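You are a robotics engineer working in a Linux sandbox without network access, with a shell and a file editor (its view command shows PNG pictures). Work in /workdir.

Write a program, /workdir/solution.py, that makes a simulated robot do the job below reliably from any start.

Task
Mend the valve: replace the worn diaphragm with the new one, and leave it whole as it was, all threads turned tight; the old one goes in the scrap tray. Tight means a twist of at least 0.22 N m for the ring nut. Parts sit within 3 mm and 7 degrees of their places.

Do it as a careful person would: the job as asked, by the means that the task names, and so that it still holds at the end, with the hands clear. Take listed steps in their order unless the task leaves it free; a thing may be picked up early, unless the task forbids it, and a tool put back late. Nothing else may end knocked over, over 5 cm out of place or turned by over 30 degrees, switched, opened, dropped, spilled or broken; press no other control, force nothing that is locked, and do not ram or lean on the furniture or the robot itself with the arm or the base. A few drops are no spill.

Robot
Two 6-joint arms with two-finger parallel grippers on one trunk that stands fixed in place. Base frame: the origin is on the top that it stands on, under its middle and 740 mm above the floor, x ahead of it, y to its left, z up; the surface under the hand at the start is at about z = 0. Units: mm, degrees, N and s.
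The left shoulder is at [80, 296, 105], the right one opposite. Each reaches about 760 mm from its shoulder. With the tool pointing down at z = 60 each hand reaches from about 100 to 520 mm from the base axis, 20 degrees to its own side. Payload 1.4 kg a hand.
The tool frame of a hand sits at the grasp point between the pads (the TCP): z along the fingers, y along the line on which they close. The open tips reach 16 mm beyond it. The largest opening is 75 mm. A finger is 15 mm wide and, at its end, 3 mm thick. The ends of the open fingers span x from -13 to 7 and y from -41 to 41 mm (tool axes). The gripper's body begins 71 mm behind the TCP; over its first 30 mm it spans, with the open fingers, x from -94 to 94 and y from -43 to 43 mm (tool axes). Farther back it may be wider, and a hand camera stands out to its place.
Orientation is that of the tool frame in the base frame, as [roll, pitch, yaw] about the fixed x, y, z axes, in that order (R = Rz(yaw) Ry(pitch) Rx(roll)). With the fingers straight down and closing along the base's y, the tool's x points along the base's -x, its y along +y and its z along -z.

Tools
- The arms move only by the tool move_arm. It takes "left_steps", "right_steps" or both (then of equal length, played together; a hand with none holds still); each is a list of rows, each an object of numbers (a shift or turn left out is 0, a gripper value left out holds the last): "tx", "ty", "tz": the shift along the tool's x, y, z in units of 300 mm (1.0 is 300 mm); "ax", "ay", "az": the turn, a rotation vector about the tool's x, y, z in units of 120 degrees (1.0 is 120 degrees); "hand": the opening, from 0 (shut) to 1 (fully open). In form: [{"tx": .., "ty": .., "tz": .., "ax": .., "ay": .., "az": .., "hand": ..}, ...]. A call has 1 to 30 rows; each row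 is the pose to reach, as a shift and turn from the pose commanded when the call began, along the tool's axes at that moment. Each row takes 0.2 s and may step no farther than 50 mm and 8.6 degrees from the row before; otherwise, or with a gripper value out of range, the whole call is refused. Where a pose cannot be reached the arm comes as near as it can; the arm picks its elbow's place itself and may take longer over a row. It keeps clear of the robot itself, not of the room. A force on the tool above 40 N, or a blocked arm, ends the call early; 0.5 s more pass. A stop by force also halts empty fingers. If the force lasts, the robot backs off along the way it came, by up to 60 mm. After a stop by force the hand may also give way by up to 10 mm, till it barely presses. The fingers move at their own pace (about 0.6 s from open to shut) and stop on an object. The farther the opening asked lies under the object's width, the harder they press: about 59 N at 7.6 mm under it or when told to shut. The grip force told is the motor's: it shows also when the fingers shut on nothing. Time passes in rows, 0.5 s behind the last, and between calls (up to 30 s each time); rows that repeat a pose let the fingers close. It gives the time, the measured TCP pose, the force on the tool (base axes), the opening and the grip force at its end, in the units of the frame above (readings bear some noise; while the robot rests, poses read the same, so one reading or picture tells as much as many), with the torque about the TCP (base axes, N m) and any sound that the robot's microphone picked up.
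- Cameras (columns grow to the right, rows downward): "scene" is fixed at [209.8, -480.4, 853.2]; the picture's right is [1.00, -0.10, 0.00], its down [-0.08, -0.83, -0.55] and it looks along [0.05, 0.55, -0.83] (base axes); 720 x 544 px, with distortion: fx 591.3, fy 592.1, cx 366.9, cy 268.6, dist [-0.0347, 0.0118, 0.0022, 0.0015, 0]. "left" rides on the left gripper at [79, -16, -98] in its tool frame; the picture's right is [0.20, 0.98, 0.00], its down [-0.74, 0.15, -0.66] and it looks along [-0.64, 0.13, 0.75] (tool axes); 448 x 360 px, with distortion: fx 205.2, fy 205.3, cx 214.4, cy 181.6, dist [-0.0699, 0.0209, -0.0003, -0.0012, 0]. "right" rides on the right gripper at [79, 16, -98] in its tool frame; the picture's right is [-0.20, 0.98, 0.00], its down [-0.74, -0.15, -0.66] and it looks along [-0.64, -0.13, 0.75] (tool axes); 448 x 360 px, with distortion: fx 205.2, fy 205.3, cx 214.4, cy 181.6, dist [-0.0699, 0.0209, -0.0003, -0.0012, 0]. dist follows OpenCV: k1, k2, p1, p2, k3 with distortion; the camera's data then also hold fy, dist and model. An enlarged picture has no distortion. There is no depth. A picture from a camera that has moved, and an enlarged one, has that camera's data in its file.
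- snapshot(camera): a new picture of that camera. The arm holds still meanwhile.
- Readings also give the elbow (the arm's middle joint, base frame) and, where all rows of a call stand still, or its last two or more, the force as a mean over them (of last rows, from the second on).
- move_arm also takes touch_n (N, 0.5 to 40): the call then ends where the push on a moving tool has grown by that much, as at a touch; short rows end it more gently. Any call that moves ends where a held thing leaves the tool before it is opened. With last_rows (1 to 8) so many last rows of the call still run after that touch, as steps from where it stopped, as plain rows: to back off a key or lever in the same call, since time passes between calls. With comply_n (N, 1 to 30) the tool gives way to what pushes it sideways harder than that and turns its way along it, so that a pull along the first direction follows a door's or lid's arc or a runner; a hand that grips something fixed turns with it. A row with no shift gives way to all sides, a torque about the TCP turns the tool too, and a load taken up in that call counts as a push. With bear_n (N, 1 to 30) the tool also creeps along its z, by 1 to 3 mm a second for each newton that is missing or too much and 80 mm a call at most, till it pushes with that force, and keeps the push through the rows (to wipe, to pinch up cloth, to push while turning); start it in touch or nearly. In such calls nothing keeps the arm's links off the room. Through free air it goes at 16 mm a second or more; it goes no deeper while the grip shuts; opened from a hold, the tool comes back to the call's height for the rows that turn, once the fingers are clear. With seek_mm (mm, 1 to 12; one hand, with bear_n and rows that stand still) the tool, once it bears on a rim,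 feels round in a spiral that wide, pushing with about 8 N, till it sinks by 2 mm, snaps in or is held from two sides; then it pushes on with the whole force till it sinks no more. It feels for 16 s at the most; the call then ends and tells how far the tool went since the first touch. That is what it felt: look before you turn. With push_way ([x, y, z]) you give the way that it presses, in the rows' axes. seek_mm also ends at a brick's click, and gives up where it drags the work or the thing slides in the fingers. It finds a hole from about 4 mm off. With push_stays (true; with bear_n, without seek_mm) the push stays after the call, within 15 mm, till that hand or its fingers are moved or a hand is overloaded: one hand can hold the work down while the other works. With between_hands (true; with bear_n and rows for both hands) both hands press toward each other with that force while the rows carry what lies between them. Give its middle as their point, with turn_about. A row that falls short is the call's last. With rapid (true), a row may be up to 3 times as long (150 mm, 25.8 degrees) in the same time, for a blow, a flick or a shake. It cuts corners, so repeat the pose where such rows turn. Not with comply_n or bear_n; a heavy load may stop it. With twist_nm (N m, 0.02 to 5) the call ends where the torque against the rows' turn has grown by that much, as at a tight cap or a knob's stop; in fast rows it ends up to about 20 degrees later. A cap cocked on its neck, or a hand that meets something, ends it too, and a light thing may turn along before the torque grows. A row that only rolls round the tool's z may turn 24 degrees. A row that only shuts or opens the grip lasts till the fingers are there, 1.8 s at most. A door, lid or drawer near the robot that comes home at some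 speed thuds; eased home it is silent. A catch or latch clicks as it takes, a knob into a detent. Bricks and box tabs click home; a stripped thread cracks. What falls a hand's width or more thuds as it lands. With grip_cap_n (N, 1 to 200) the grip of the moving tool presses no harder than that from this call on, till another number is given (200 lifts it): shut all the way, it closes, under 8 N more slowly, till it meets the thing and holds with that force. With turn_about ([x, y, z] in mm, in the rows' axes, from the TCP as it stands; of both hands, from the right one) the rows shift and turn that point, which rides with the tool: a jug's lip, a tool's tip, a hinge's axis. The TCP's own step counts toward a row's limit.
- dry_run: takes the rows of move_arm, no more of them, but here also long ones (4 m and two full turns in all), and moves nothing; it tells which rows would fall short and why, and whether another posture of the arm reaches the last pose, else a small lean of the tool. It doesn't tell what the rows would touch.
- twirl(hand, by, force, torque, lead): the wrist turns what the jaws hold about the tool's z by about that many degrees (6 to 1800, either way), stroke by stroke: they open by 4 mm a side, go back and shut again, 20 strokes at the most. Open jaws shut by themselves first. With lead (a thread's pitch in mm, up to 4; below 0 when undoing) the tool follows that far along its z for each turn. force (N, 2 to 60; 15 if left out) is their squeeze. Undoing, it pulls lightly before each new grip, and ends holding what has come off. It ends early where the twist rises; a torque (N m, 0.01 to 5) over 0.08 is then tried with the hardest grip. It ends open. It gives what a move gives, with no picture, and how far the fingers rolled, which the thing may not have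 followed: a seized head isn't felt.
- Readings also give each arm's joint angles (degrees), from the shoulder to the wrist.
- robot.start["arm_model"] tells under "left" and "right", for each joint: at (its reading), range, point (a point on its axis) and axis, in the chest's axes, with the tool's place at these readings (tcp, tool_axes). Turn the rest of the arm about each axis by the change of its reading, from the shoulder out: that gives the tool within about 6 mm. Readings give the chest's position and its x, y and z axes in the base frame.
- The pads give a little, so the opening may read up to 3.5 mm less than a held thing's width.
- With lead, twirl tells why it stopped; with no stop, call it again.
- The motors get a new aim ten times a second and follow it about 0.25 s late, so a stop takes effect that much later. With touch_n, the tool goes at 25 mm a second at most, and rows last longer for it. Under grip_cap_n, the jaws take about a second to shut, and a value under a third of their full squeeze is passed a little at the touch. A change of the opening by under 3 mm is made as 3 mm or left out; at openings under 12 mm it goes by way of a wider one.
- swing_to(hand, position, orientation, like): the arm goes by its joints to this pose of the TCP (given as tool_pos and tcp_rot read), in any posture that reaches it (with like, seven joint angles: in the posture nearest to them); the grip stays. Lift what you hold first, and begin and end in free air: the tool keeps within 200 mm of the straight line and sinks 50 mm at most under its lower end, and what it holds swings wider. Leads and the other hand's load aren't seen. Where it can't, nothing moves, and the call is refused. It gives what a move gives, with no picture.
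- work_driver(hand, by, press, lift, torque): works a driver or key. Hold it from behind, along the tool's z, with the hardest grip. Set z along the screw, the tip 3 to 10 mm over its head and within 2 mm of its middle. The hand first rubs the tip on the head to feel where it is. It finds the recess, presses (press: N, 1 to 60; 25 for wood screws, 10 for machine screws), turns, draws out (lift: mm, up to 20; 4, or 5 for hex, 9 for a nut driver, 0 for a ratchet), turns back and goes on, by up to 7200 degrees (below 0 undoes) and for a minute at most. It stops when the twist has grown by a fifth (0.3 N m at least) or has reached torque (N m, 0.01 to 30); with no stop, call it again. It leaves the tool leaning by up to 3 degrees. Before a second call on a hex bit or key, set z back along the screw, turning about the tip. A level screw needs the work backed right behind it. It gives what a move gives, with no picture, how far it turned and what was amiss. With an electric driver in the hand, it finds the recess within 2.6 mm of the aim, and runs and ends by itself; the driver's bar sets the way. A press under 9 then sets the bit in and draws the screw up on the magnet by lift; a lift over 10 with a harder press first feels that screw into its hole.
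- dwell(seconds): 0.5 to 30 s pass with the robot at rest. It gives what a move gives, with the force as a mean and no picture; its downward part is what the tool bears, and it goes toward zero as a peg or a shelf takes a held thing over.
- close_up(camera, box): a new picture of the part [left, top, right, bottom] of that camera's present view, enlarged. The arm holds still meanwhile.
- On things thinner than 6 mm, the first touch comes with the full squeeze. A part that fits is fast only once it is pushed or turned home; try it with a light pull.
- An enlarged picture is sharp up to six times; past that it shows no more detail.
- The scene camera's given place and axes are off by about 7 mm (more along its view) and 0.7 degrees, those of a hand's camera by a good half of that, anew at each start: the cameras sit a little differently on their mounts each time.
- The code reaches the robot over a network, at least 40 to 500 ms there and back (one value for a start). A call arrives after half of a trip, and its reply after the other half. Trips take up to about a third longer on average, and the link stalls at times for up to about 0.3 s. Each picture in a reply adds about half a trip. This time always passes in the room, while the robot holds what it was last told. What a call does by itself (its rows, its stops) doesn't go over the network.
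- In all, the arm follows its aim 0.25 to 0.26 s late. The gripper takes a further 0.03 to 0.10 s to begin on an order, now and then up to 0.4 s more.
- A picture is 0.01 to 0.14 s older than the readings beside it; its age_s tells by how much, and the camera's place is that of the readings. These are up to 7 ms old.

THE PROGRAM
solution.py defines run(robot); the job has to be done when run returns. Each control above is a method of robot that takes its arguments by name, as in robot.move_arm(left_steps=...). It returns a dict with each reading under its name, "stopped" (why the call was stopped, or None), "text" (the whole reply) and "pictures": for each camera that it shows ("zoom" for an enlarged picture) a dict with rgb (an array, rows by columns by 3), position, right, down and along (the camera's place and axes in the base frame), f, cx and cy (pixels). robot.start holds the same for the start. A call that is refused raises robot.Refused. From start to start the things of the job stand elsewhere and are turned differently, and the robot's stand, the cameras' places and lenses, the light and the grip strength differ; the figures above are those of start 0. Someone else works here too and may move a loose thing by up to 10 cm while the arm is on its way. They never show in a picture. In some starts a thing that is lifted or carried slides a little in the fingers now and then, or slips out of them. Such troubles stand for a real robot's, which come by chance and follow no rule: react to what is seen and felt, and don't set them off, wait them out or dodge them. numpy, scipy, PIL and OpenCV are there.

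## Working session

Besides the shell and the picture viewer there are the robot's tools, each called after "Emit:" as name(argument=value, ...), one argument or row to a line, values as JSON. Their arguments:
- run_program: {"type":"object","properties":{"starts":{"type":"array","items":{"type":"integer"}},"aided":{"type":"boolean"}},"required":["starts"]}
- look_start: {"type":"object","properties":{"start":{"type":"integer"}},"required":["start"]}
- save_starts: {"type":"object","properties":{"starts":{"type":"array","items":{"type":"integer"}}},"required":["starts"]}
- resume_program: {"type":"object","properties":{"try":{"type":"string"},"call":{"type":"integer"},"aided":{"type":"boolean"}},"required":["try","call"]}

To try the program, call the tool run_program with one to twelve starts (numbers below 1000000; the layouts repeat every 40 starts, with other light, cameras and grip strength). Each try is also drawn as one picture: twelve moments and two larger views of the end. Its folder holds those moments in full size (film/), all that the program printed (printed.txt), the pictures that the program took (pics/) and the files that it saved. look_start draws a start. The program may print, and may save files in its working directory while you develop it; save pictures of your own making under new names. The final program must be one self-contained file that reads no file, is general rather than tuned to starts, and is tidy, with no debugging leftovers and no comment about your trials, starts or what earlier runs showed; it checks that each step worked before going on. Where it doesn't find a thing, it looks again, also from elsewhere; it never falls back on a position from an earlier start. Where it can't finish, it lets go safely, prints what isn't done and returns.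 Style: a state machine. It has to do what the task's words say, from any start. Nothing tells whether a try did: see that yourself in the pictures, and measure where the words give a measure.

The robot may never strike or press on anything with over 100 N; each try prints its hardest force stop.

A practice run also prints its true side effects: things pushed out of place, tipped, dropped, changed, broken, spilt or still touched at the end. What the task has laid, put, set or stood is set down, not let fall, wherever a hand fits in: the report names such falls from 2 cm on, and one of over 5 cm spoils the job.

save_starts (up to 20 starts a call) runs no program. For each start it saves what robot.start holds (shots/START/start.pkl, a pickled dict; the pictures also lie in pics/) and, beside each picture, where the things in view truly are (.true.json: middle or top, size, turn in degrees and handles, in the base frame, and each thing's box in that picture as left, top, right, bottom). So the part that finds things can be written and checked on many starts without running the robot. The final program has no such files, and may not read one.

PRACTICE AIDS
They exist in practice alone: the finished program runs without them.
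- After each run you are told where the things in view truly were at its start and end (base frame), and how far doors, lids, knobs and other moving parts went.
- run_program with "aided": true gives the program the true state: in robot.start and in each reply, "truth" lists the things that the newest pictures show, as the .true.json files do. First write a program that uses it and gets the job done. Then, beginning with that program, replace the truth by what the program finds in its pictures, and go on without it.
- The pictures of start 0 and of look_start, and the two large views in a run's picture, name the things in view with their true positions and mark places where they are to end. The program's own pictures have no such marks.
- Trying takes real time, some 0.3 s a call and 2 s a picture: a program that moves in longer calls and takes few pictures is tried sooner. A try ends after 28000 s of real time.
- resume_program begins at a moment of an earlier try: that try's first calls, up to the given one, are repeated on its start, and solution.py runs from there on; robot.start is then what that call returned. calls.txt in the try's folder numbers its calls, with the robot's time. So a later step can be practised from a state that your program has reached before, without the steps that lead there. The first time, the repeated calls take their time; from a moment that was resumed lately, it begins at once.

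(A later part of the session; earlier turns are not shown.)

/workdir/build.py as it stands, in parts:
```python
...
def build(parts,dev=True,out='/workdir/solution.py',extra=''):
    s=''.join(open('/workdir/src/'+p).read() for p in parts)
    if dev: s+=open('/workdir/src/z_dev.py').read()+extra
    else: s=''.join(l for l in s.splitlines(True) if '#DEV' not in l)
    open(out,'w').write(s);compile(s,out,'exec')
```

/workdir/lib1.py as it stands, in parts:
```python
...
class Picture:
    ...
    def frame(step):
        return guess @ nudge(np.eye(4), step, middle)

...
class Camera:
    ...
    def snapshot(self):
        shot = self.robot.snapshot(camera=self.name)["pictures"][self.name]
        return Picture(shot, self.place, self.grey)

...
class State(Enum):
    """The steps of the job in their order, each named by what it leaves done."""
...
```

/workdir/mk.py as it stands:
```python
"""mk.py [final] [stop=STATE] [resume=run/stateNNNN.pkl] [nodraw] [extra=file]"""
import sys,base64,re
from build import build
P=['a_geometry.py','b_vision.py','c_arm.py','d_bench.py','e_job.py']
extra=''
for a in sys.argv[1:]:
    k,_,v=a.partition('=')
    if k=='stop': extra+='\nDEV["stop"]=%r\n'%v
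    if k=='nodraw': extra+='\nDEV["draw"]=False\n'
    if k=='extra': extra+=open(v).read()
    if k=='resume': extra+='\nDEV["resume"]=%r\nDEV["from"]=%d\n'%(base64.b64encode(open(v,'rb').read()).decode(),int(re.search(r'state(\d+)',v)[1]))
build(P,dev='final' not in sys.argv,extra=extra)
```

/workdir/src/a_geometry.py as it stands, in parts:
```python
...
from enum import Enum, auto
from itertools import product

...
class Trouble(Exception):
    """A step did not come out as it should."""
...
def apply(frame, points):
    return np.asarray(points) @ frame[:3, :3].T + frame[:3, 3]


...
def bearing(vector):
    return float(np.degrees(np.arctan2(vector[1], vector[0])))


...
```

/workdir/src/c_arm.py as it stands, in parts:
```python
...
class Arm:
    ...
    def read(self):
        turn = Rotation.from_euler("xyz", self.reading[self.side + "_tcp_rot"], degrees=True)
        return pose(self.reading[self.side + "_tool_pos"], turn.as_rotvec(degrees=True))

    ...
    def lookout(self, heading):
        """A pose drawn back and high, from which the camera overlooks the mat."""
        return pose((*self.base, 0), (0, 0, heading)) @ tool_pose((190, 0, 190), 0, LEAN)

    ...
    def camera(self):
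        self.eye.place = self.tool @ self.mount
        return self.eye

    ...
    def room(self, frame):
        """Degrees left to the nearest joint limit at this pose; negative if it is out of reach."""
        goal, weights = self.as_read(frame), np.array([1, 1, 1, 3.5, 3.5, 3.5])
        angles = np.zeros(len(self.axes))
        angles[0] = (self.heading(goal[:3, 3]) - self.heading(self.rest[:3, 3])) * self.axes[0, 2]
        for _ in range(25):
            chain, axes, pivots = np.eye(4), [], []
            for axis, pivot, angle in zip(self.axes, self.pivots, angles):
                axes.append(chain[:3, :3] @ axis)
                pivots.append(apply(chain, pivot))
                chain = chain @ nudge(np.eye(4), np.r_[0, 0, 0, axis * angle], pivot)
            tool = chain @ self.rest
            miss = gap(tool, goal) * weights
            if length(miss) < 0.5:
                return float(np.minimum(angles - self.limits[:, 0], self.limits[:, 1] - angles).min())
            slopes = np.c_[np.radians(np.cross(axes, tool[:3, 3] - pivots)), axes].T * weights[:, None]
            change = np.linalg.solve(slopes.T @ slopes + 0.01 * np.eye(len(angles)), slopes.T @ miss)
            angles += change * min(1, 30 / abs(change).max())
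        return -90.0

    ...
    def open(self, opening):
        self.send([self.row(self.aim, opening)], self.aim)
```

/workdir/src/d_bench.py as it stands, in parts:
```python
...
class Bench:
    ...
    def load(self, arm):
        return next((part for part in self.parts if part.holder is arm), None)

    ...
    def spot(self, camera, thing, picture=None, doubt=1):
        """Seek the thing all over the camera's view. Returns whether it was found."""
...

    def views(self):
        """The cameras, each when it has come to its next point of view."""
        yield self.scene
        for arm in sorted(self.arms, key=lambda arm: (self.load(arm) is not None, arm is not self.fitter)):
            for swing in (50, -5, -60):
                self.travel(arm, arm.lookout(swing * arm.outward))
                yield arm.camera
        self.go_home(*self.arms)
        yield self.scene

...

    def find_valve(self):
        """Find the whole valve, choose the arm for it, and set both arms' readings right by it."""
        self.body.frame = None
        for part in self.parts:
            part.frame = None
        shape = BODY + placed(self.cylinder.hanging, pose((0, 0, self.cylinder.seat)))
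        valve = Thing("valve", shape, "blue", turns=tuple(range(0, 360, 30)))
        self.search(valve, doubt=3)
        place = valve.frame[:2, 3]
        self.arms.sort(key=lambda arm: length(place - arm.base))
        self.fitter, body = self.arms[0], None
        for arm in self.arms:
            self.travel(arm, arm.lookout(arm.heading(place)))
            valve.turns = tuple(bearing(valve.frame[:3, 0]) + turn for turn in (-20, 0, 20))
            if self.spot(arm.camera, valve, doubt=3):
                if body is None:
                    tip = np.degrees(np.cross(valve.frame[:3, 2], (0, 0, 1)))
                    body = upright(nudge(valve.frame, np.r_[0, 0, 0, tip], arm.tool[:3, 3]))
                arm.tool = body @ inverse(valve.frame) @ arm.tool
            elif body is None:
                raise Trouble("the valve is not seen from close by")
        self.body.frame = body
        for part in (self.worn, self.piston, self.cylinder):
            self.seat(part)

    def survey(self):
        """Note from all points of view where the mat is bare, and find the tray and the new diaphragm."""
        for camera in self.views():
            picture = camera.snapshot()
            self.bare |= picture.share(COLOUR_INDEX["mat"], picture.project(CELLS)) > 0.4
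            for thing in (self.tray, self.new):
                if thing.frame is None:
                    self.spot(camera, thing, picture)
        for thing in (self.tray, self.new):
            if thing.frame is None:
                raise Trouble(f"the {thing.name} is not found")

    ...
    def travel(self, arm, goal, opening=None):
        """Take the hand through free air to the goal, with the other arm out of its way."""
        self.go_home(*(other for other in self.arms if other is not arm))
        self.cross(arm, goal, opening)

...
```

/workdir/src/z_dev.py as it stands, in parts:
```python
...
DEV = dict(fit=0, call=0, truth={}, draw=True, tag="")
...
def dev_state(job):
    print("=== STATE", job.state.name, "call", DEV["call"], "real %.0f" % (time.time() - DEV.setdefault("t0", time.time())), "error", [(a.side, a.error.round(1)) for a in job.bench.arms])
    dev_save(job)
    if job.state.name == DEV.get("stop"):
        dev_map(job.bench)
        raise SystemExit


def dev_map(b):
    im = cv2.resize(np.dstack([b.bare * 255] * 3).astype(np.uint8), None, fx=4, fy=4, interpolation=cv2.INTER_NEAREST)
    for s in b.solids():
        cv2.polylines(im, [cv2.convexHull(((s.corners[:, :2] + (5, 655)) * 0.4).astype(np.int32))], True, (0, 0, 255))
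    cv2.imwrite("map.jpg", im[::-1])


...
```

```bash
cd /workdir && python3 - <<'EOF'
s=open('src/d_bench.py').read()
a=s.index('    def views(self)');b=s.index('    def find_valve')
s=s[:a]+'''    def sweep(self):
        """The hands' cameras, each when it has come to its next point of view."""
        for arm in sorted(self.arms, key=lambda arm: self.load(arm) is not None):
            for swing in (-60, -5, 50):
                self.travel(arm, arm.lookout(swing * arm.outward))
                yield arm.camera

    def search(self, thing, doubt=1):
        if not any(self.spot(camera, thing, doubt=doubt) for camera in chain([self.scene], self.sweep(), [self.scene])):
            raise Trouble(f"the {thing.name} is not found")

'''+s[b:]
s=s.replace('''        for camera in self.views():
            picture = camera.snapshot()''','''        for camera in self.sweep():
            picture = camera.snapshot()''')
s=s.replace('''            if thing.frame is None:
                raise Trouble(f"the {thing.name} is not found")
''','''            if thing.frame is None:
                self.search(thing, doubt=2)
''')
open('src/d_bench.py','w').write(s)
s=open('src/a_geometry.py').read()
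s=s.replace("from itertools import product","from itertools import chain, product")
open('src/a_geometry.py','w').write(s)
s=open('src/c_arm.py').read()
s=s.replace("chain, axes, pivots = np.eye(4), [], []","link, axes, pivots = np.eye(4), [], []").replace("axes.append(chain[:3","axes.append(link[:3").replace("apply(chain, pivot)","apply(link, pivot)").replace("chain = chain @","link = link @").replace("tool = chain @","tool = link @")
open('src/c_arm.py','w').write(s)
s=open('src/z_dev.py').read()
s=s.replace('''        dev_map(job.bench)
        raise SystemExit
''','''        job.state = State.WITHDRAW
    if job.state.name == "UNDO_NUT" or DEV.get("stop"):
        dev_map(job.bench)
        print("   things", [(t.name, t.frame[:3, 3].round(), round(bearing(t.frame[:3, 0]))) for t in (job.bench.body, job.bench.tray, job.bench.new) if t.frame is not None])
''')
open('src/z_dev.py','w').write(s)
EOF
python3 mk.py stop=UNDO_NUT
```

```text
(no output)
```

Emit:
run_program(
  starts=[0,6,7,12,19,39],
  aided=true,
)

```text
start 0: the program ran to its end; ended at 60 s after 27 calls; force stops 0; side effects: none; picture: runs/018_start0/film.png
truly, at the start (base frame, mm): new diaphragm middle [318.0, 217.0, 13.0], turned -49.0 degrees; air cylinder middle [310.0, 100.0, 107.0], turned -90.0 degrees; ring nut middle [310.0, 100.0, 72.0], turned -90.0 degrees; scrap tray top [370.0, -230.0, 4.0], turned -90.0 degrees; scrap tray middle [370.0, -230.0, 16.0], turned -90.0 degrees; leaflet middle [528.0, 212.0, 133.0], turned -71.0 degrees
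truly, at the end (base frame, mm): new diaphragm middle [318.0, 217.0, 13.0], turned -49.0 degrees; air cylinder middle [310.0, 100.0, 107.0], turned -90.0 degrees; ring nut middle [310.0, 100.0, 72.0], turned -90.0 degrees; scrap tray top [370.0, -230.0, 4.0], turned -90.0 degrees; scrap tray middle [370.0, -230.0, 16.0], turned -90.0 degrees; leaflet middle [528.0, 212.0, 133.0], turned -71.0 degrees
 
#11 [29] r go<cross<travel n24 : at [ 158.4 -135.6  190.9] lag [ 0.5 -2.1 -0.9 -0.4 -0.   0.1] F [2.0, 0.4, 0.4] M [0.05, -0.02, -0.03] w 74.9 g 0.1  
#13 [35] r go<cross<go_home n24 : at [ 167.9 -454.9  189.4] lag [ 1.1 -0.6  0.7  0.1 -0.3 -0.5] F [2.0, 0.8, 0.6] M [0.01, 0.09, -0.04] w 74.9 g 0.0  
#14 [40] l go<cross<travel n24 : at [154.3 140.6 188.3] lag [ 0.7 -5.   1.7 -0.5 -0.6 -0.2] F [0.5, 2.7, -1.4] M [0.05, 0.06, -0.05] w 74.9 g 0.1  
     fit 18 spot  n 233 inl 0.35 x [12.63 -9.    3.17 -0.71 -0.36  2.26] sd [3.04 6.12 3.12 1.   0.47 0.97]
     fit 19 spot  n 231 inl 0.14 x [ 1.97 -3.77  0.82  0.04 -0.07 -6.86] sd [0.62 4.54 2.21 0.78 0.74 1.23]
     fit 20 spot  n 238 inl 0.18 x [-2.38  3.52 -0.41 -0.01  0.24 17.97] sd [1.52 4.53 2.56 0.95 0.55 1.43]
     fit 21 spot  n 234 inl 0.78 x [ 1.67 -0.56  3.66  0.37  0.54  0.74] sd [1.33 0.92 0.78 0.25 0.2  0.32]
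     fit 22 spot  n 227 inl 0.39 x [ -4.99  -0.02   0.07  -0.57   0.81 -23.53] sd [3.06 0.52 1.46 0.46 0.46 0.85]
     fit 23 spot  n 227 inl 0.11 x [-6.27 -4.96  0.43 -0.06 -0.24  1.73] sd [3.35 1.61 1.87 1.03 0.75 0.89]
     spot left scrap tray [ 381. -216.    0.] -> (array([ 381.2, -214.7,    3.7]), 0.7, 91) score 0.78
     fit 24 spot  n 163 inl 0.97 x [ 8.34 -0.19 -1.86 -0.27  0.87 -0.  ] sd [0.52 0.07 0.57 0.3  0.37 0.01]
     spot left new diaphragm [316. 230.  -0.] -> (array([323.7, 230.1,  -1.9]), 0.9, 0) score 0.97
#18 [45] l go<cross<travel n9 : at [248.7 282.4 190.3] lag [ 0.6  1.1 -0.3 -0.3 -0.2  0. ] F [-2.1, 0.3, -3.9] M [-0.04, 0.02, -0.02] w 74.9 g 0.1  
#20 [48] l go<cross<travel n10 : at [181.4 442.3 190.8] lag [ 0.7  3.4 -0.8 -0.2 -0.2 -0.3] F [1.4, -1.5, -0.4] M [0.02, 0.04, 0.01] w 74.9 g 0.2  
#22 [54] r go<cross<travel n24 : at [ 154.8 -133.5  191.3] lag [ 0.2 -1.9 -1.3 -0.5 -0.   0.3] F [2.9, 0.4, 1.8] M [0.06, 0.03, 0.05] w 74.9 g 0.0  
#24 [57] r go<cross<travel n10 : at [ 245.9 -283.3  188.8] lag [ 3.4 -0.   1.3  0.  -0.3 -0.3] F [-2.9, 1.9, -4.0] M [-0.07, -0.05, -0.01] w 74.9 g 0.2  
#26 [60] r go<cross<travel n9 : at [ 181.  -443.7  190.3] lag [ 1.1 -1.7 -0.3  0.1 -0.1 -0.5] F [0.4, 0.8, -0.7] M [0.01, 0.05, -0.01] w 74.9 g 0.1  
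Done: things found
=== STATE UNDO_NUT call 27 real 77 error [('left', array([-0. , -0. ,  3.4,  1.2, -2.5,  0. ])), ('right', array([0., 0., 0., 0., 0., 0.]))]
   things [('valve body', array([313., 109.,   0.]), 1), ('scrap tray', array([ 381., -215.,    4.]), 91), ('new diaphragm', array([324., 230.,  -2.]), 0)]
Done: hands clear

start 6: the program ran to its end; ended at 73 s after 41 calls; force stops 0; side effects: none; picture: runs/018_start6/film.png
truly, at the start (base frame, mm): new diaphragm middle [173.0, -31.0, 13.0], turned -64.0 degrees; air cylinder middle [160.0, -150.0, 107.0], turned -90.0 degrees; ring nut middle [160.0, -150.0, 72.0], turned -90.0 degrees; scrap tray top [220.0, -480.0, 4.0], turned -90.0 degrees; leaflet middle [448.0, -116.0, 133.0], turned -102.0 degrees; scrap tray middle [220.0, -480.0, 16.0], turned -90.0 degrees
truly, at the end (base frame, mm): scrap tray top [220.0, -480.0, 4.0], turned -90.0 degrees; scrap tray middle [220.0, -480.0, 16.0], turned -90.0 degrees; leaflet middle [448.0, -116.0, 133.0], turned -102.0 degrees
 -0.05] w 75.0 g 0.0  
     fit 23 spot  n 187 inl 0.30 x [ -0.81 -18.64   0.61   0.08  -0.    -2.49] sd [14.99  2.31  3.78  1.47  1.49  1.  ]
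     fit 24 spot  n 200 inl 0.04 x [-0.01 -9.12 -0.12  0.16  0.    0.86] sd [15.    2.15  2.78  1.3   1.49  3.89]
     fit 25 spot  n 181 inl 0.09 x [-18.88 -14.82   1.3   -0.07   0.05   6.25] sd [1.32 2.61 3.78 1.46 1.48 1.76]
     fit 26 spot  n 170 inl 0.39 x [-3.39 12.14 -0.15  0.03  0.02 -2.31] sd [4.36 1.83 3.82 1.46 1.48 0.83]
     fit 27 spot  n 170 inl 0.11 x [ 3.12  5.49 -0.27  0.07 -0.03  6.4 ] sd [4.38 0.83 3.85 1.41 1.5  1.76]
     fit 28 spot  n 145 inl 0.08 x [ 9.81  9.64 -0.4  -0.04 -0.07 -1.62] sd [3.8  1.65 3.88 1.47 1.49 2.99]
     spot right scrap tray [ 222. -456.    0.] -> (array([ 210.1, -459.4,   -0.2]), 0.0, 88) score 0.39
#33 [61] r go<cross<travel n9 : at [ 181.6 -443.4  192.1] lag [ 0.6 -2.  -2.   0.7 -0.   0.4] F [0.5, 1.2, 0.6] M [-0.01, 0.04, -0.09] w 75.0 g 0.1  
     fit 29 spot  n 233 inl 0.53 x [-3.87 -5.33  0.73 -0.33  0.19 -2.3 ] sd [0.86 0.35 1.06 0.92 1.2  0.46]
     fit 30 spot  n 228 inl 0.09 x [-7.84 -6.46  0.09 -0.02 -0.04 -6.57] sd [0.64 1.05 1.84 1.42 1.4  1.1 ]
     fit 31 spot  n 229 inl 0.14 x [-3.07  1.16  1.05 -0.05  0.06  8.5 ] sd [1.13 1.32 2.15 1.35 1.41 1.43]
     fit 32 spot  n 218 inl 0.80 x [-16.15  -6.94  -0.68   1.38   0.95  -2.66] sd [0.24 0.33 0.61 0.82 0.58 0.3 ]
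     fit 33 spot  n 232 inl 0.07 x [-4.45 -4.1  -0.04 -0.03 -0.08 -1.76] sd [1.03 0.72 2.   1.4  1.36 1.63]
     fit 34 spot  n 227 inl 0.05 x [-6.98  5.02  0.02  0.   -0.01  3.12] sd [0.99 0.98 2.24 1.49 1.39 1.28]
     spot right scrap tray [ 208. -466.    0.] -> (array([ 214.6, -481.9,   -0.7]), 1.7, 87) score 0.80
#36 [67] l go<cross<travel n24 : at [151.1 137.7 189.4] lag [ 3.7 -2.4  0.7 -0.8 -0.7  0.1] F [0.4, 2.2, -2.2] M [-0.01, 0.07, -0.06] w 75.0 g 0.0  
#38 [70] l go<cross<travel n9 : at [250.3 281.  191.4] lag [-1.   2.2 -1.4 -0.   0.4 -0.4] F [1.7, -1.8, 2.4] M [0.02, 0.05, 0.06] w 75.0 g 0.1  
#40 [73] l go<cross<travel n10 : at [185.1 442.9 191.3] lag [-2.4  2.4 -1.2 -0.5 -0.  -0.2] F [1.8, -1.7, 0.7] M [0.05, -0.01, 0.07] w 75.0 g 0.1  
Done: things found
=== STATE UNDO_NUT call 41 real 92 error [('right', array([-0. ,  0. , -0.1, -1. , -0.9, -0. ])), ('left', array([25.4,  0.5,  3.5,  1.4, -3.2, -8.1]))]
   things [('valve body', array([ 163., -156.,    0.]), -3), ('scrap tray', array([ 215., -482.,   -1.]), 87), ('new diaphragm', array([182., -37.,  -2.]), 0)]
Done: hands clear

start 7: the program ran to its end; ended at 58 s after 28 calls; force stops 0; side effects: none; picture: runs/018_start7/film.png
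truly, at the start (base frame, mm): new diaphragm middle [97.0, 130.0, 13.0], turned 10.0 degrees; air cylinder middle [310.0, 200.0, 107.0], turned -90.0 degrees; ring nut middle [310.0, 200.0, 72.0], turned -90.0 degrees; scrap tray top [370.0, -130.0, 4.0], turned -90.0 degrees; scrap tray middle [370.0, -130.0, 16.0], turned -90.0 degrees; leaflet middle [610.0, 89.0, 133.0], turned -95.0 degrees
truly, at the end (base frame, mm): new diaphragm middle [97.0, 130.0, 13.0], turned 10.0 degrees; air cylinder middle [310.0, 200.0, 107.0], turned -90.0 degrees; ring nut middle [310.0, 200.0, 72.0], turned -90.0 degrees; scrap tray middle [370.0, -130.0, 16.0], turned -90.0 degrees
d [0.8  0.72 0.54 0.28 0.25 0.43]
     spot right valve [322. 184.  -0.] -> (array([324.8, 194. ,   4. ]), 1.5, -3) score 0.88
#14 [34] r go<cross<go_home n24 : at [ 168.6 -455.4  191.9] lag [ 0.6 -0.3 -1.9  0.5 -0.4  0.1] F [0.8, 1.3, 0.8] M [0.02, 0.1, -0.08] w 75.0 g 0.1  
#15 [39] l go<cross<travel n24 : at [156.3 134.3 191.9] lag [-1.1  1.2 -1.8  0.5  0.  -0.2] F [0.3, 1.2, 0.1] M [-0.01, -0.03, -0.05] w 75.0 g 0.1  
     fit 21 spot  n 233 inl 0.35 x [ 11.5  -16.23   3.05  -1.17  -1.75   3.36] sd [0.85 1.13 0.92 1.1  0.6  1.06]
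     fit 22 spot  n 237 inl 0.14 x [-10.4    2.63   0.35  -0.27  -0.05  -3.49] sd [0.98 3.84 2.17 0.91 0.8  1.25]
     fit 23 spot  n 244 inl 0.11 x [ 2.6  12.39 -1.25 -0.12  0.22  6.25] sd [1.74 4.69 2.51 1.09 1.18 1.94]
     fit 24 spot  n 244 inl 0.77 x [ 7.43  9.46 10.43 -0.01  1.07 -0.27] sd [1.02 0.84 0.72 0.26 0.22 0.29]
     fit 25 spot  n 225 inl 0.12 x [ -5.61  -1.87   0.08   0.17  -0.11 -10.46] sd [3.19 0.82 1.84 0.8  0.74 1.02]
     fit 26 spot  n 233 inl 0.10 x [ 4.75 -8.19 -1.09  0.01 -0.14  5.52] sd [4.32 1.67 2.55 1.2  0.77 1.3 ]
     spot left scrap tray [ 378. -139.    0.] -> (array([ 369. , -132.1,   10.4]), 1.1, 90) score 0.77
     fit 27 spot  n 159 inl 0.97 x [-1.31 -0.22  0.89 -0.15  0.3   0.  ] sd [0.17 0.19 0.5  0.97 0.96 0.01]
     spot left new diaphragm [102. 124.  -0.] -> (array([100.7, 124. ,   0.9]), 0.3, 0) score 0.97
#19 [44] l go<cross<travel n9 : at [247.6 282.8 189.8] lag [ 1.9  0.6  0.4 -0.3 -0.3  0.1] F [-1.5, -0.9, -3.4] M [0.04, -0.04, 0.13] w 75.0 g 0.0  
#21 [46] l go<cross<travel n9 : at [180.8 443.2 190.3] lag [ 1.5  2.3 -0.3 -0.4 -0.4  0.2] F [0.2, -1.0, -0.2] M [0.01, 0.04, 0.06] w 75.0 g 0.1  
#23 [52] r go<cross<travel n24 : at [ 155.9 -137.7  190. ] lag [-0.6  2.2  0.1  0.3 -0.3  0.3] F [-0.3, -1.8, -1.6] M [0.01, 0.01, 0.06] w 75.0 g 0.0  
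#25 [55] r go<cross<travel n9 : at [ 248.9 -282.9  189.4] lag [ 0.6 -0.5  0.6  0.7 -0.6 -0.1] F [-2.3, 1.5, -1.8] M [-0.01, -0.01, -0.06] w 75.0 g 0.1  
#27 [58] r go<cross<travel n9 : at [ 182.  -445.4  191.5] lag [ 0.3 -0.1 -1.5  0.5 -0.4  0.2] F [1.2, 1.6, -0.4] M [-0.06, 0.03, -0.07] w 75.0 g 0.1  
Done: things found
=== STATE UNDO_NUT call 28 real 77 error [('left', array([ 0. ,  0. ,  0.4, -2.5,  0.8, -0. ])), ('right', array([ 2.6,  0.3, -0.5, -1.4,  0.6,  2.8]))]
   things [('valve body', array([313., 201.,   0.]), 0), ('scrap tray', array([ 369., -132.,   10.]), 90), ('new diaphragm', array([101., 124.,   1.]), 0)]
Done: hands clear

start 12: the program ran to its end; ended at 53 s after 30 calls; force stops 0; side effects: none; picture: runs/018_start12/film.png
truly, at the start (base frame, mm): new diaphragm middle [187.0, 65.0, 13.0], turned -123.0 degrees; air cylinder middle [310.0, 200.0, 107.0], turned -90.0 degrees; ring nut middle [310.0, 200.0, 72.0], turned -90.0 degrees; scrap tray top [370.0, -130.0, 4.0], turned -90.0 degrees; leaflet middle [588.0, 258.0, 133.0], turned -92.0 degrees; scrap tray middle [370.0, -130.0, 16.0], turned -90.0 degrees
truly, at the end (base frame, mm): new diaphragm middle [187.0, 65.0, 13.0], turned -123.0 degrees; air cylinder middle [310.0, 200.0, 107.0], turned -90.0 degrees; ring nut middle [310.0, 200.0, 72.0], turned -90.0 degrees; scrap tray middle [370.0, -130.0, 16.0], turned -90.0 degrees
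8.29] sd [0.85 0.78 0.57 0.28 0.26 0.43]
     spot right valve [305. 210.  -0.] -> (array([309. , 210.5,   7.3]), 2.1, -178) score 0.89
#16 [31] r go<cross<go_home n24 : at [ 168.  -449.3  188.6] lag [ 0.9 -6.3  1.4 -1.2 -0.2 -1.1] F [1.5, 5.4, -0.3] M [-0.61, 0.04, 0.02] w 74.8 g 0.0  
#17 [36] l go<cross<travel n24 : at [156.3 136.  191.1] lag [-1.3 -0.4 -1.1  0.3  0.1 -0.6] F [2.2, -0.3, 1.8] M [0.05, 0.03, 0.02] w 75.0 g 0.2  
     fit 22 spot  n 234 inl 0.40 x [ 11.43 -12.91   3.58  -0.33   0.17   1.  ] sd [1.01 1.2  0.99 1.16 0.67 1.16]
     fit 23 spot  n 236 inl 0.14 x [-4.8  -3.93  0.04 -0.05  0.09 -6.54] sd [1.47 3.72 2.08 1.05 1.12 2.01]
     fit 24 spot  n 241 inl 0.17 x [-1.46  1.65  0.13  0.01  0.33 16.73] sd [0.82 3.28 1.87 0.75 0.63 1.1 ]
     fit 25 spot  n 239 inl 0.79 x [-0.85 -0.38  4.44  0.31  0.72  0.61] sd [1.02 0.84 0.72 0.26 0.22 0.3 ]
     fit 26 spot  n 234 inl 0.62 x [-11.24  -0.95  -1.49  -0.25   2.39 -27.07] sd [1.33 0.32 0.81 0.34 0.37 0.49]
     fit 27 spot  n 232 inl 0.09 x [ 0.11  6.14 -0.19 -0.05 -0.17  5.39] sd [4.64 1.62 2.75 1.04 0.86 0.85]
     spot left scrap tray [ 371. -134.    0.] -> (array([ 371.3, -134.8,    4.4]), 0.8, 91) score 0.79
     fit 28 spot  n 145 inl 1.00 x [ 4.29 -4.77  0.47 -0.32  0.66  0.  ] sd [0.22 0.34 0.56 0.42 0.42 0.01]
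     spot left new diaphragm [183.  63.  -0.] -> (array([186.8,  58.5,   0.5]), 0.7, 0) score 1.00
#21 [39] l go<cross<travel n9 : at [248.4 282.7 190. ] lag [ 0.9  0.8  0.1 -0.2  0.   0.2] F [1.2, -1.7, 1.7] M [-0.02, 0.03, 0.02] w 75.0 g 0.0  
#23 [42] l go<cross<travel n9 : at [182.4 444.6 191.4] lag [-0.3  1.  -1.4 -0.3  0.2  0. ] F [0.0, -1.4, 0.8] M [-0.03, 0.05, 0.0] w 75.0 g 0.2  
#25 [47] r go<cross<travel n24 : at [ 157.2 -143.2  188.3] lag [-2.4  7.9  1.7  0.6  0.   0.6] F [0.4, -1.7, -1.1] M [-0.03, 0.03, 0.01] w 75.0 g 0.0  
#27 [50] r go<cross<travel n9 : at [ 246.4 -282.8  190.1] lag [ 2.8 -0.6 -0.1  0.7 -0.5  0. ] F [-2.8, -0.5, -4.2] M [0.0, 0.0, 0.07] w 75.0 g 0.0  
#29 [52] r go<cross<travel n9 : at [ 179.7 -442.1  190.8] lag [ 2.4 -3.4 -0.8  0.3 -0.4  0.2] F [-1.9, 1.1, -4.1] M [-0.01, -0.02, 0.03] w 75.0 g 0.0  
Done: things found
=== STATE UNDO_NUT call 30 real 72 error [('left', array([ 0. , -0. , -0.9,  0.4,  0.7,  0. ])), ('right', array([-7.1, -1.1, -2. ,  2. ,  0.8, -1.7]))]
   things [('valve body', array([310., 199.,   0.]), -179), ('scrap tray', array([ 371., -135.,    4.]), 91), ('new diaphragm', array([187.,  59.,   0.]), 0)]
Done: hands clear

start 19: the program ran to its end; ended at 79 s after 33 calls; force stops 0; side effects: none; picture: runs/018_start19/film.png
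truly, at the start (base frame, mm): new diaphragm middle [277.0, -453.0, 13.0], turned 163.0 degrees; air cylinder middle [310.0, -150.0, 107.0], turned -90.0 degrees; ring nut middle [310.0, -150.0, 72.0], turned -90.0 degrees; scrap tray top [393.0, -253.0, 4.0], turned -109.0 degrees; scrap tray middle [393.0, -253.0, 16.0], turned -109.0 degrees; leaflet middle [635.0, -159.0, 133.0], turned -91.0 degrees
truly, at the end (base frame, mm): new diaphragm middle [277.0, -453.0, 13.0], turned 163.0 degrees; air cylinder middle [310.0, -150.0, 107.0], turned -90.0 degrees; ring nut middle [310.0, -150.0, 72.0], turned -90.0 degrees; scrap tray top [393.0, -253.0, 4.0], turned -109.0 degrees; scrap tray middle [393.0, -253.0, 16.0], turned -109.0 degrees
.7] M [0.02, 0.0, 0.07] w 75.0 g 0.0  
     fit 21 spot  n 187 inl 0.12 x [ 7.15 -3.07  0.71  0.09 -0.07 -4.08] sd [4.07 1.38 3.34 1.41 1.11 1.78]
     fit 22 spot  n 193 inl 0.07 x [-6.69  3.61 -0.3   0.07 -0.01 -1.21] sd [1.96 1.63 2.39 1.32 1.09 1.7 ]
     fit 23 spot  n 187 inl 0.84 x [-12.4  -12.56   0.94   0.85  -0.73   9.69] sd [0.36 0.83 0.76 0.36 0.61 0.5 ]
     fit 24 spot  n 186 inl 0.84 x [-17.02  -4.71   0.91   0.62  -0.97 -20.26] sd [0.24 0.86 0.76 0.36 0.61 0.5 ]
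     fit 25 spot  n 182 inl 0.06 x [-4.79  8.21 -0.82  0.15 -0.02 -2.8 ] sd [1.59 2.52 2.67 1.31 1.22 2.55]
     fit 26 spot  n 169 inl 0.48 x [-1.67  3.2  -0.19 -0.41  0.2   9.2 ] sd [4.99 2.69 3.42 0.76 1.44 0.95]
     spot right scrap tray [ 385. -236.    0.] -> (array([ 389.4, -253.2,    0.9]), 1.1, 70) score 0.84
     fit 27 spot  n 175 inl 0.14 x [ 2.57  3.32  0.43 -0.07  0.03  0.  ] sd [0.45 6.   3.62 1.46 1.41 0.01]
     spot right new diaphragm [ 70. 235.  -0.] -> (array([ 72.1, 238.6,   0.4]), 0.1, 0) score 0.14
     spot right new diaphragm [ 312. -118.   -0.] -> (array([ 312.4, -117.8,   -0. ]), 0.0, 0) score 0.00
     spot right new diaphragm [461. 508.  -0.] -> None score 0.00
#23 [60] r go<cross<travel n10 : at [ 248.  -283.   189.8] lag [ 1.2 -0.5  0.5  0.1 -0.3 -0.2] F [-3.6, -0.9, -4.5] M [0.05, -0.02, 0.08] w 75.0 g 0.1  
     fit 28 spot  n 160 inl 0.99 x [ 5.06 -5.13 -0.9  -0.04  0.4  -0.  ] sd [0.25 0.37 0.52 0.36 0.36 0.01]
     spot right new diaphragm [ 269. -453.   -0.] -> (array([ 273.5, -458.5,   -0.9]), 0.4, 0) score 0.99
#26 [65] r go<cross<travel n9 : at [ 182.  -445.5  190.5] lag [ 0.  -0.1 -0.5  0.2 -0.1 -0.2] F [-0.7, 0.2, 1.5] M [0.02, -0.01, 0.05] w 75.0 g 0.1  
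#28 [71] l go<cross<travel n24 : at [153.2 137.7 191.3] lag [ 1.6 -2.6 -1.3 -0.  -0.1  0.1] F [-0.9, 1.4, 0.1] M [0.01, 0.07, -0.01] w 75.0 g 0.1  
#30 [74] l go<cross<travel n9 : at [249.8 282.9 191.2] lag [-0.5  0.2 -1.1 -0.2  0.1 -0.5] F [-1.5, -2.2, -0.5] M [0.03, 0.08, 0.04] w 75.0 g 0.1  
#32 [78] l go<cross<travel n10 : at [183.2 441.4 190.7] lag [-0.8  4.1 -0.6 -0.  -0.5 -0.1] F [-0.4, -2.6, -4.8] M [0.02, -0.03, 0.04] w 75.0 g 0.0  
Done: things found
=== STATE UNDO_NUT call 33 real 94 error [('right', array([ 0. , -0. , -1.1,  0.8,  0.9,  0. ])), ('left', array([ 7. ,  5.5,  0.7,  0.5, -1.9, -1.2]))]
   things [('valve body', array([ 313., -152.,    0.]), 178), ('scrap tray', array([ 389., -253.,    1.]), 70), ('new diaphragm', array([ 274., -458.,   -1.]), 0)]
Done: hands clear

start 39: the program ran to its end; ended at 165 s after 93 calls; force stops 0; side effects: none; picture: runs/018_start39/film.png
truly, at the start (base frame, mm): new diaphragm middle [233.0, 83.0, 13.0], turned -37.0 degrees; air cylinder middle [310.0, 200.0, 107.0], turned -90.0 degrees; ring nut middle [310.0, 200.0, 72.0], turned -90.0 degrees; scrap tray top [370.0, -130.0, 4.0], turned -90.0 degrees; leaflet middle [500.0, 287.0, 133.0], turned -92.0 degrees; scrap tray middle [370.0, -130.0, 16.0], turned -90.0 degrees
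truly, at the end (base frame, mm): new diaphragm middle [233.0, 83.0, 13.0], turned -37.0 degrees; air cylinder middle [310.0, 200.0, 107.0], turned -90.0 degrees; ring nut middle [310.0, 200.0, 72.0], turned -90.0 degrees; scrap tray top [370.0, -130.0, 4.0], turned -90.0 degrees; leaflet middle [500.0, 287.0, 133.0], turned -92.0 degrees; scrap tray middle [370.0, -130.0, 16.0], turned -90.0 degrees
[ 1.3  0.5  1.2 -0.4 -0.5  0.4] F [0.7, -1.2, -0.1] M [0.02, -0.04, -0.02] w 75.0 g 0.1  
#81 [145] l go<cross<travel n9 : at [182.7 444.2 190.2] lag [-0.7  1.4 -0.2 -0.3 -0.3  0.6] F [0.5, -1.5, 0.0] M [0.01, 0.0, -0.02] w 75.0 g 0.1  
#83 [150] r go<cross<travel n24 : at [ 156.8 -134.5  189.7] lag [-1.9 -0.9  0.3  0.1  0.2  1.3] F [1.1, -0.1, -0.3] M [0.02, -0.01, -0.06] w 75.0 g 0.1  
#85 [153] r go<cross<travel n9 : at [ 246.1 -282.3  188.4] lag [ 3.1 -1.   1.6  0.  -0.3 -0.8] F [-1.5, 1.3, -2.4] M [-0.01, 0.01, 0.02] w 75.0 g 0.1  
#87 [156] r go<cross<travel n9 : at [ 184.8 -446.4  190.9] lag [-2.8  1.  -0.9  0.3  0.5 -0.8] F [1.0, -2.2, 1.1] M [0.01, 0.0, 0.05] w 75.0 g 0.0  
     fit 59 spot  n 502 inl 0.63 x [ 5.54 -8.21  2.4  -0.14  0.02 -1.17] sd [1.71 2.16 2.82 0.21 0.15 0.19]
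     fit 60 spot  n 525 inl 0.28 x [ 0.08 -5.92  6.55 -0.48  0.07 -3.96] sd [0.75 4.73 4.74 0.32 0.2  1.2 ]
     fit 61 spot  n 517 inl 0.28 x [-3.7  -7.32  4.54 -0.81  0.43 -0.57] sd [1.47 3.8  4.13 0.75 0.36 0.53]
     fit 62 spot  n 510 inl 0.35 x [-4.93 -2.85  6.64  0.03  0.28 -1.11] sd [3.6  2.89 4.66 0.29 0.35 0.56]
     fit 63 spot  n 509 inl 0.26 x [-6.15 -0.11  6.14  0.15  0.17 -1.89] sd [4.84 0.76 4.8  0.27 0.6  1.17]
     fit 64 spot  n 504 inl 0.27 x [-7.14  3.62  4.71  0.46  0.76  3.76] sd [4.6  1.78 4.84 0.33 0.55 1.13]
     fit 65 spot  n 489 inl 0.61 x [-5.55  8.23  2.38  0.16 -0.02 -1.19] sd [1.7  2.15 2.81 0.21 0.15 0.2 ]
     fit 66 spot  n 516 inl 0.27 x [-0.08  5.84  6.44  0.16 -0.12 -2.41] sd [0.76 4.76 4.76 0.33 0.23 1.05]
     fit 67 spot  n 503 inl 0.29 x [ 3.71  7.33  4.51  0.79 -0.43 -0.57] sd [1.48 3.81 4.13 0.76 0.36 0.54]
     fit 68 spot  n 504 inl 0.33 x [ 4.96  2.92  6.61  0.05 -0.31 -1.02] sd [3.52 2.84 4.55 0.35 0.36 0.64]
     fit 69 spot  n 507 inl 0.27 x [11.24  1.04  1.9   0.4  -1.62 -8.76] sd [4.81 0.76 4.83 0.22 0.39 0.7 ]
     fit 70 spot  n 499 inl 0.30 x [ 7.69 -3.82  4.29 -0.66 -0.96 16.79] sd [4.17 1.65 4.49 0.36 0.48 0.88]
     spot scene valve [277. 191.  -0.] -> (array([282.1, 182.4,   2.4]), 0.1, -1) score 0.63
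#91 [164] l go<cross<travel n16 : at [226.  211.1 190.2] lag [ 1.8  0.  -0.2  0.3 -0.1 -0.2] F [1.1, 2.5, 0.0] M [-0.05, 0.05, -0.07] w 75.0 g 0.1  
Trouble: the valve is not seen from close by
Not done: things found; ring nut undone; air cylinder taken off; piston and spring taken out; worn diaphragm in the scrap tray; new diaphragm fitted; piston and spring fitted; air cylinder fitted; ring nut tight; hands clear
```

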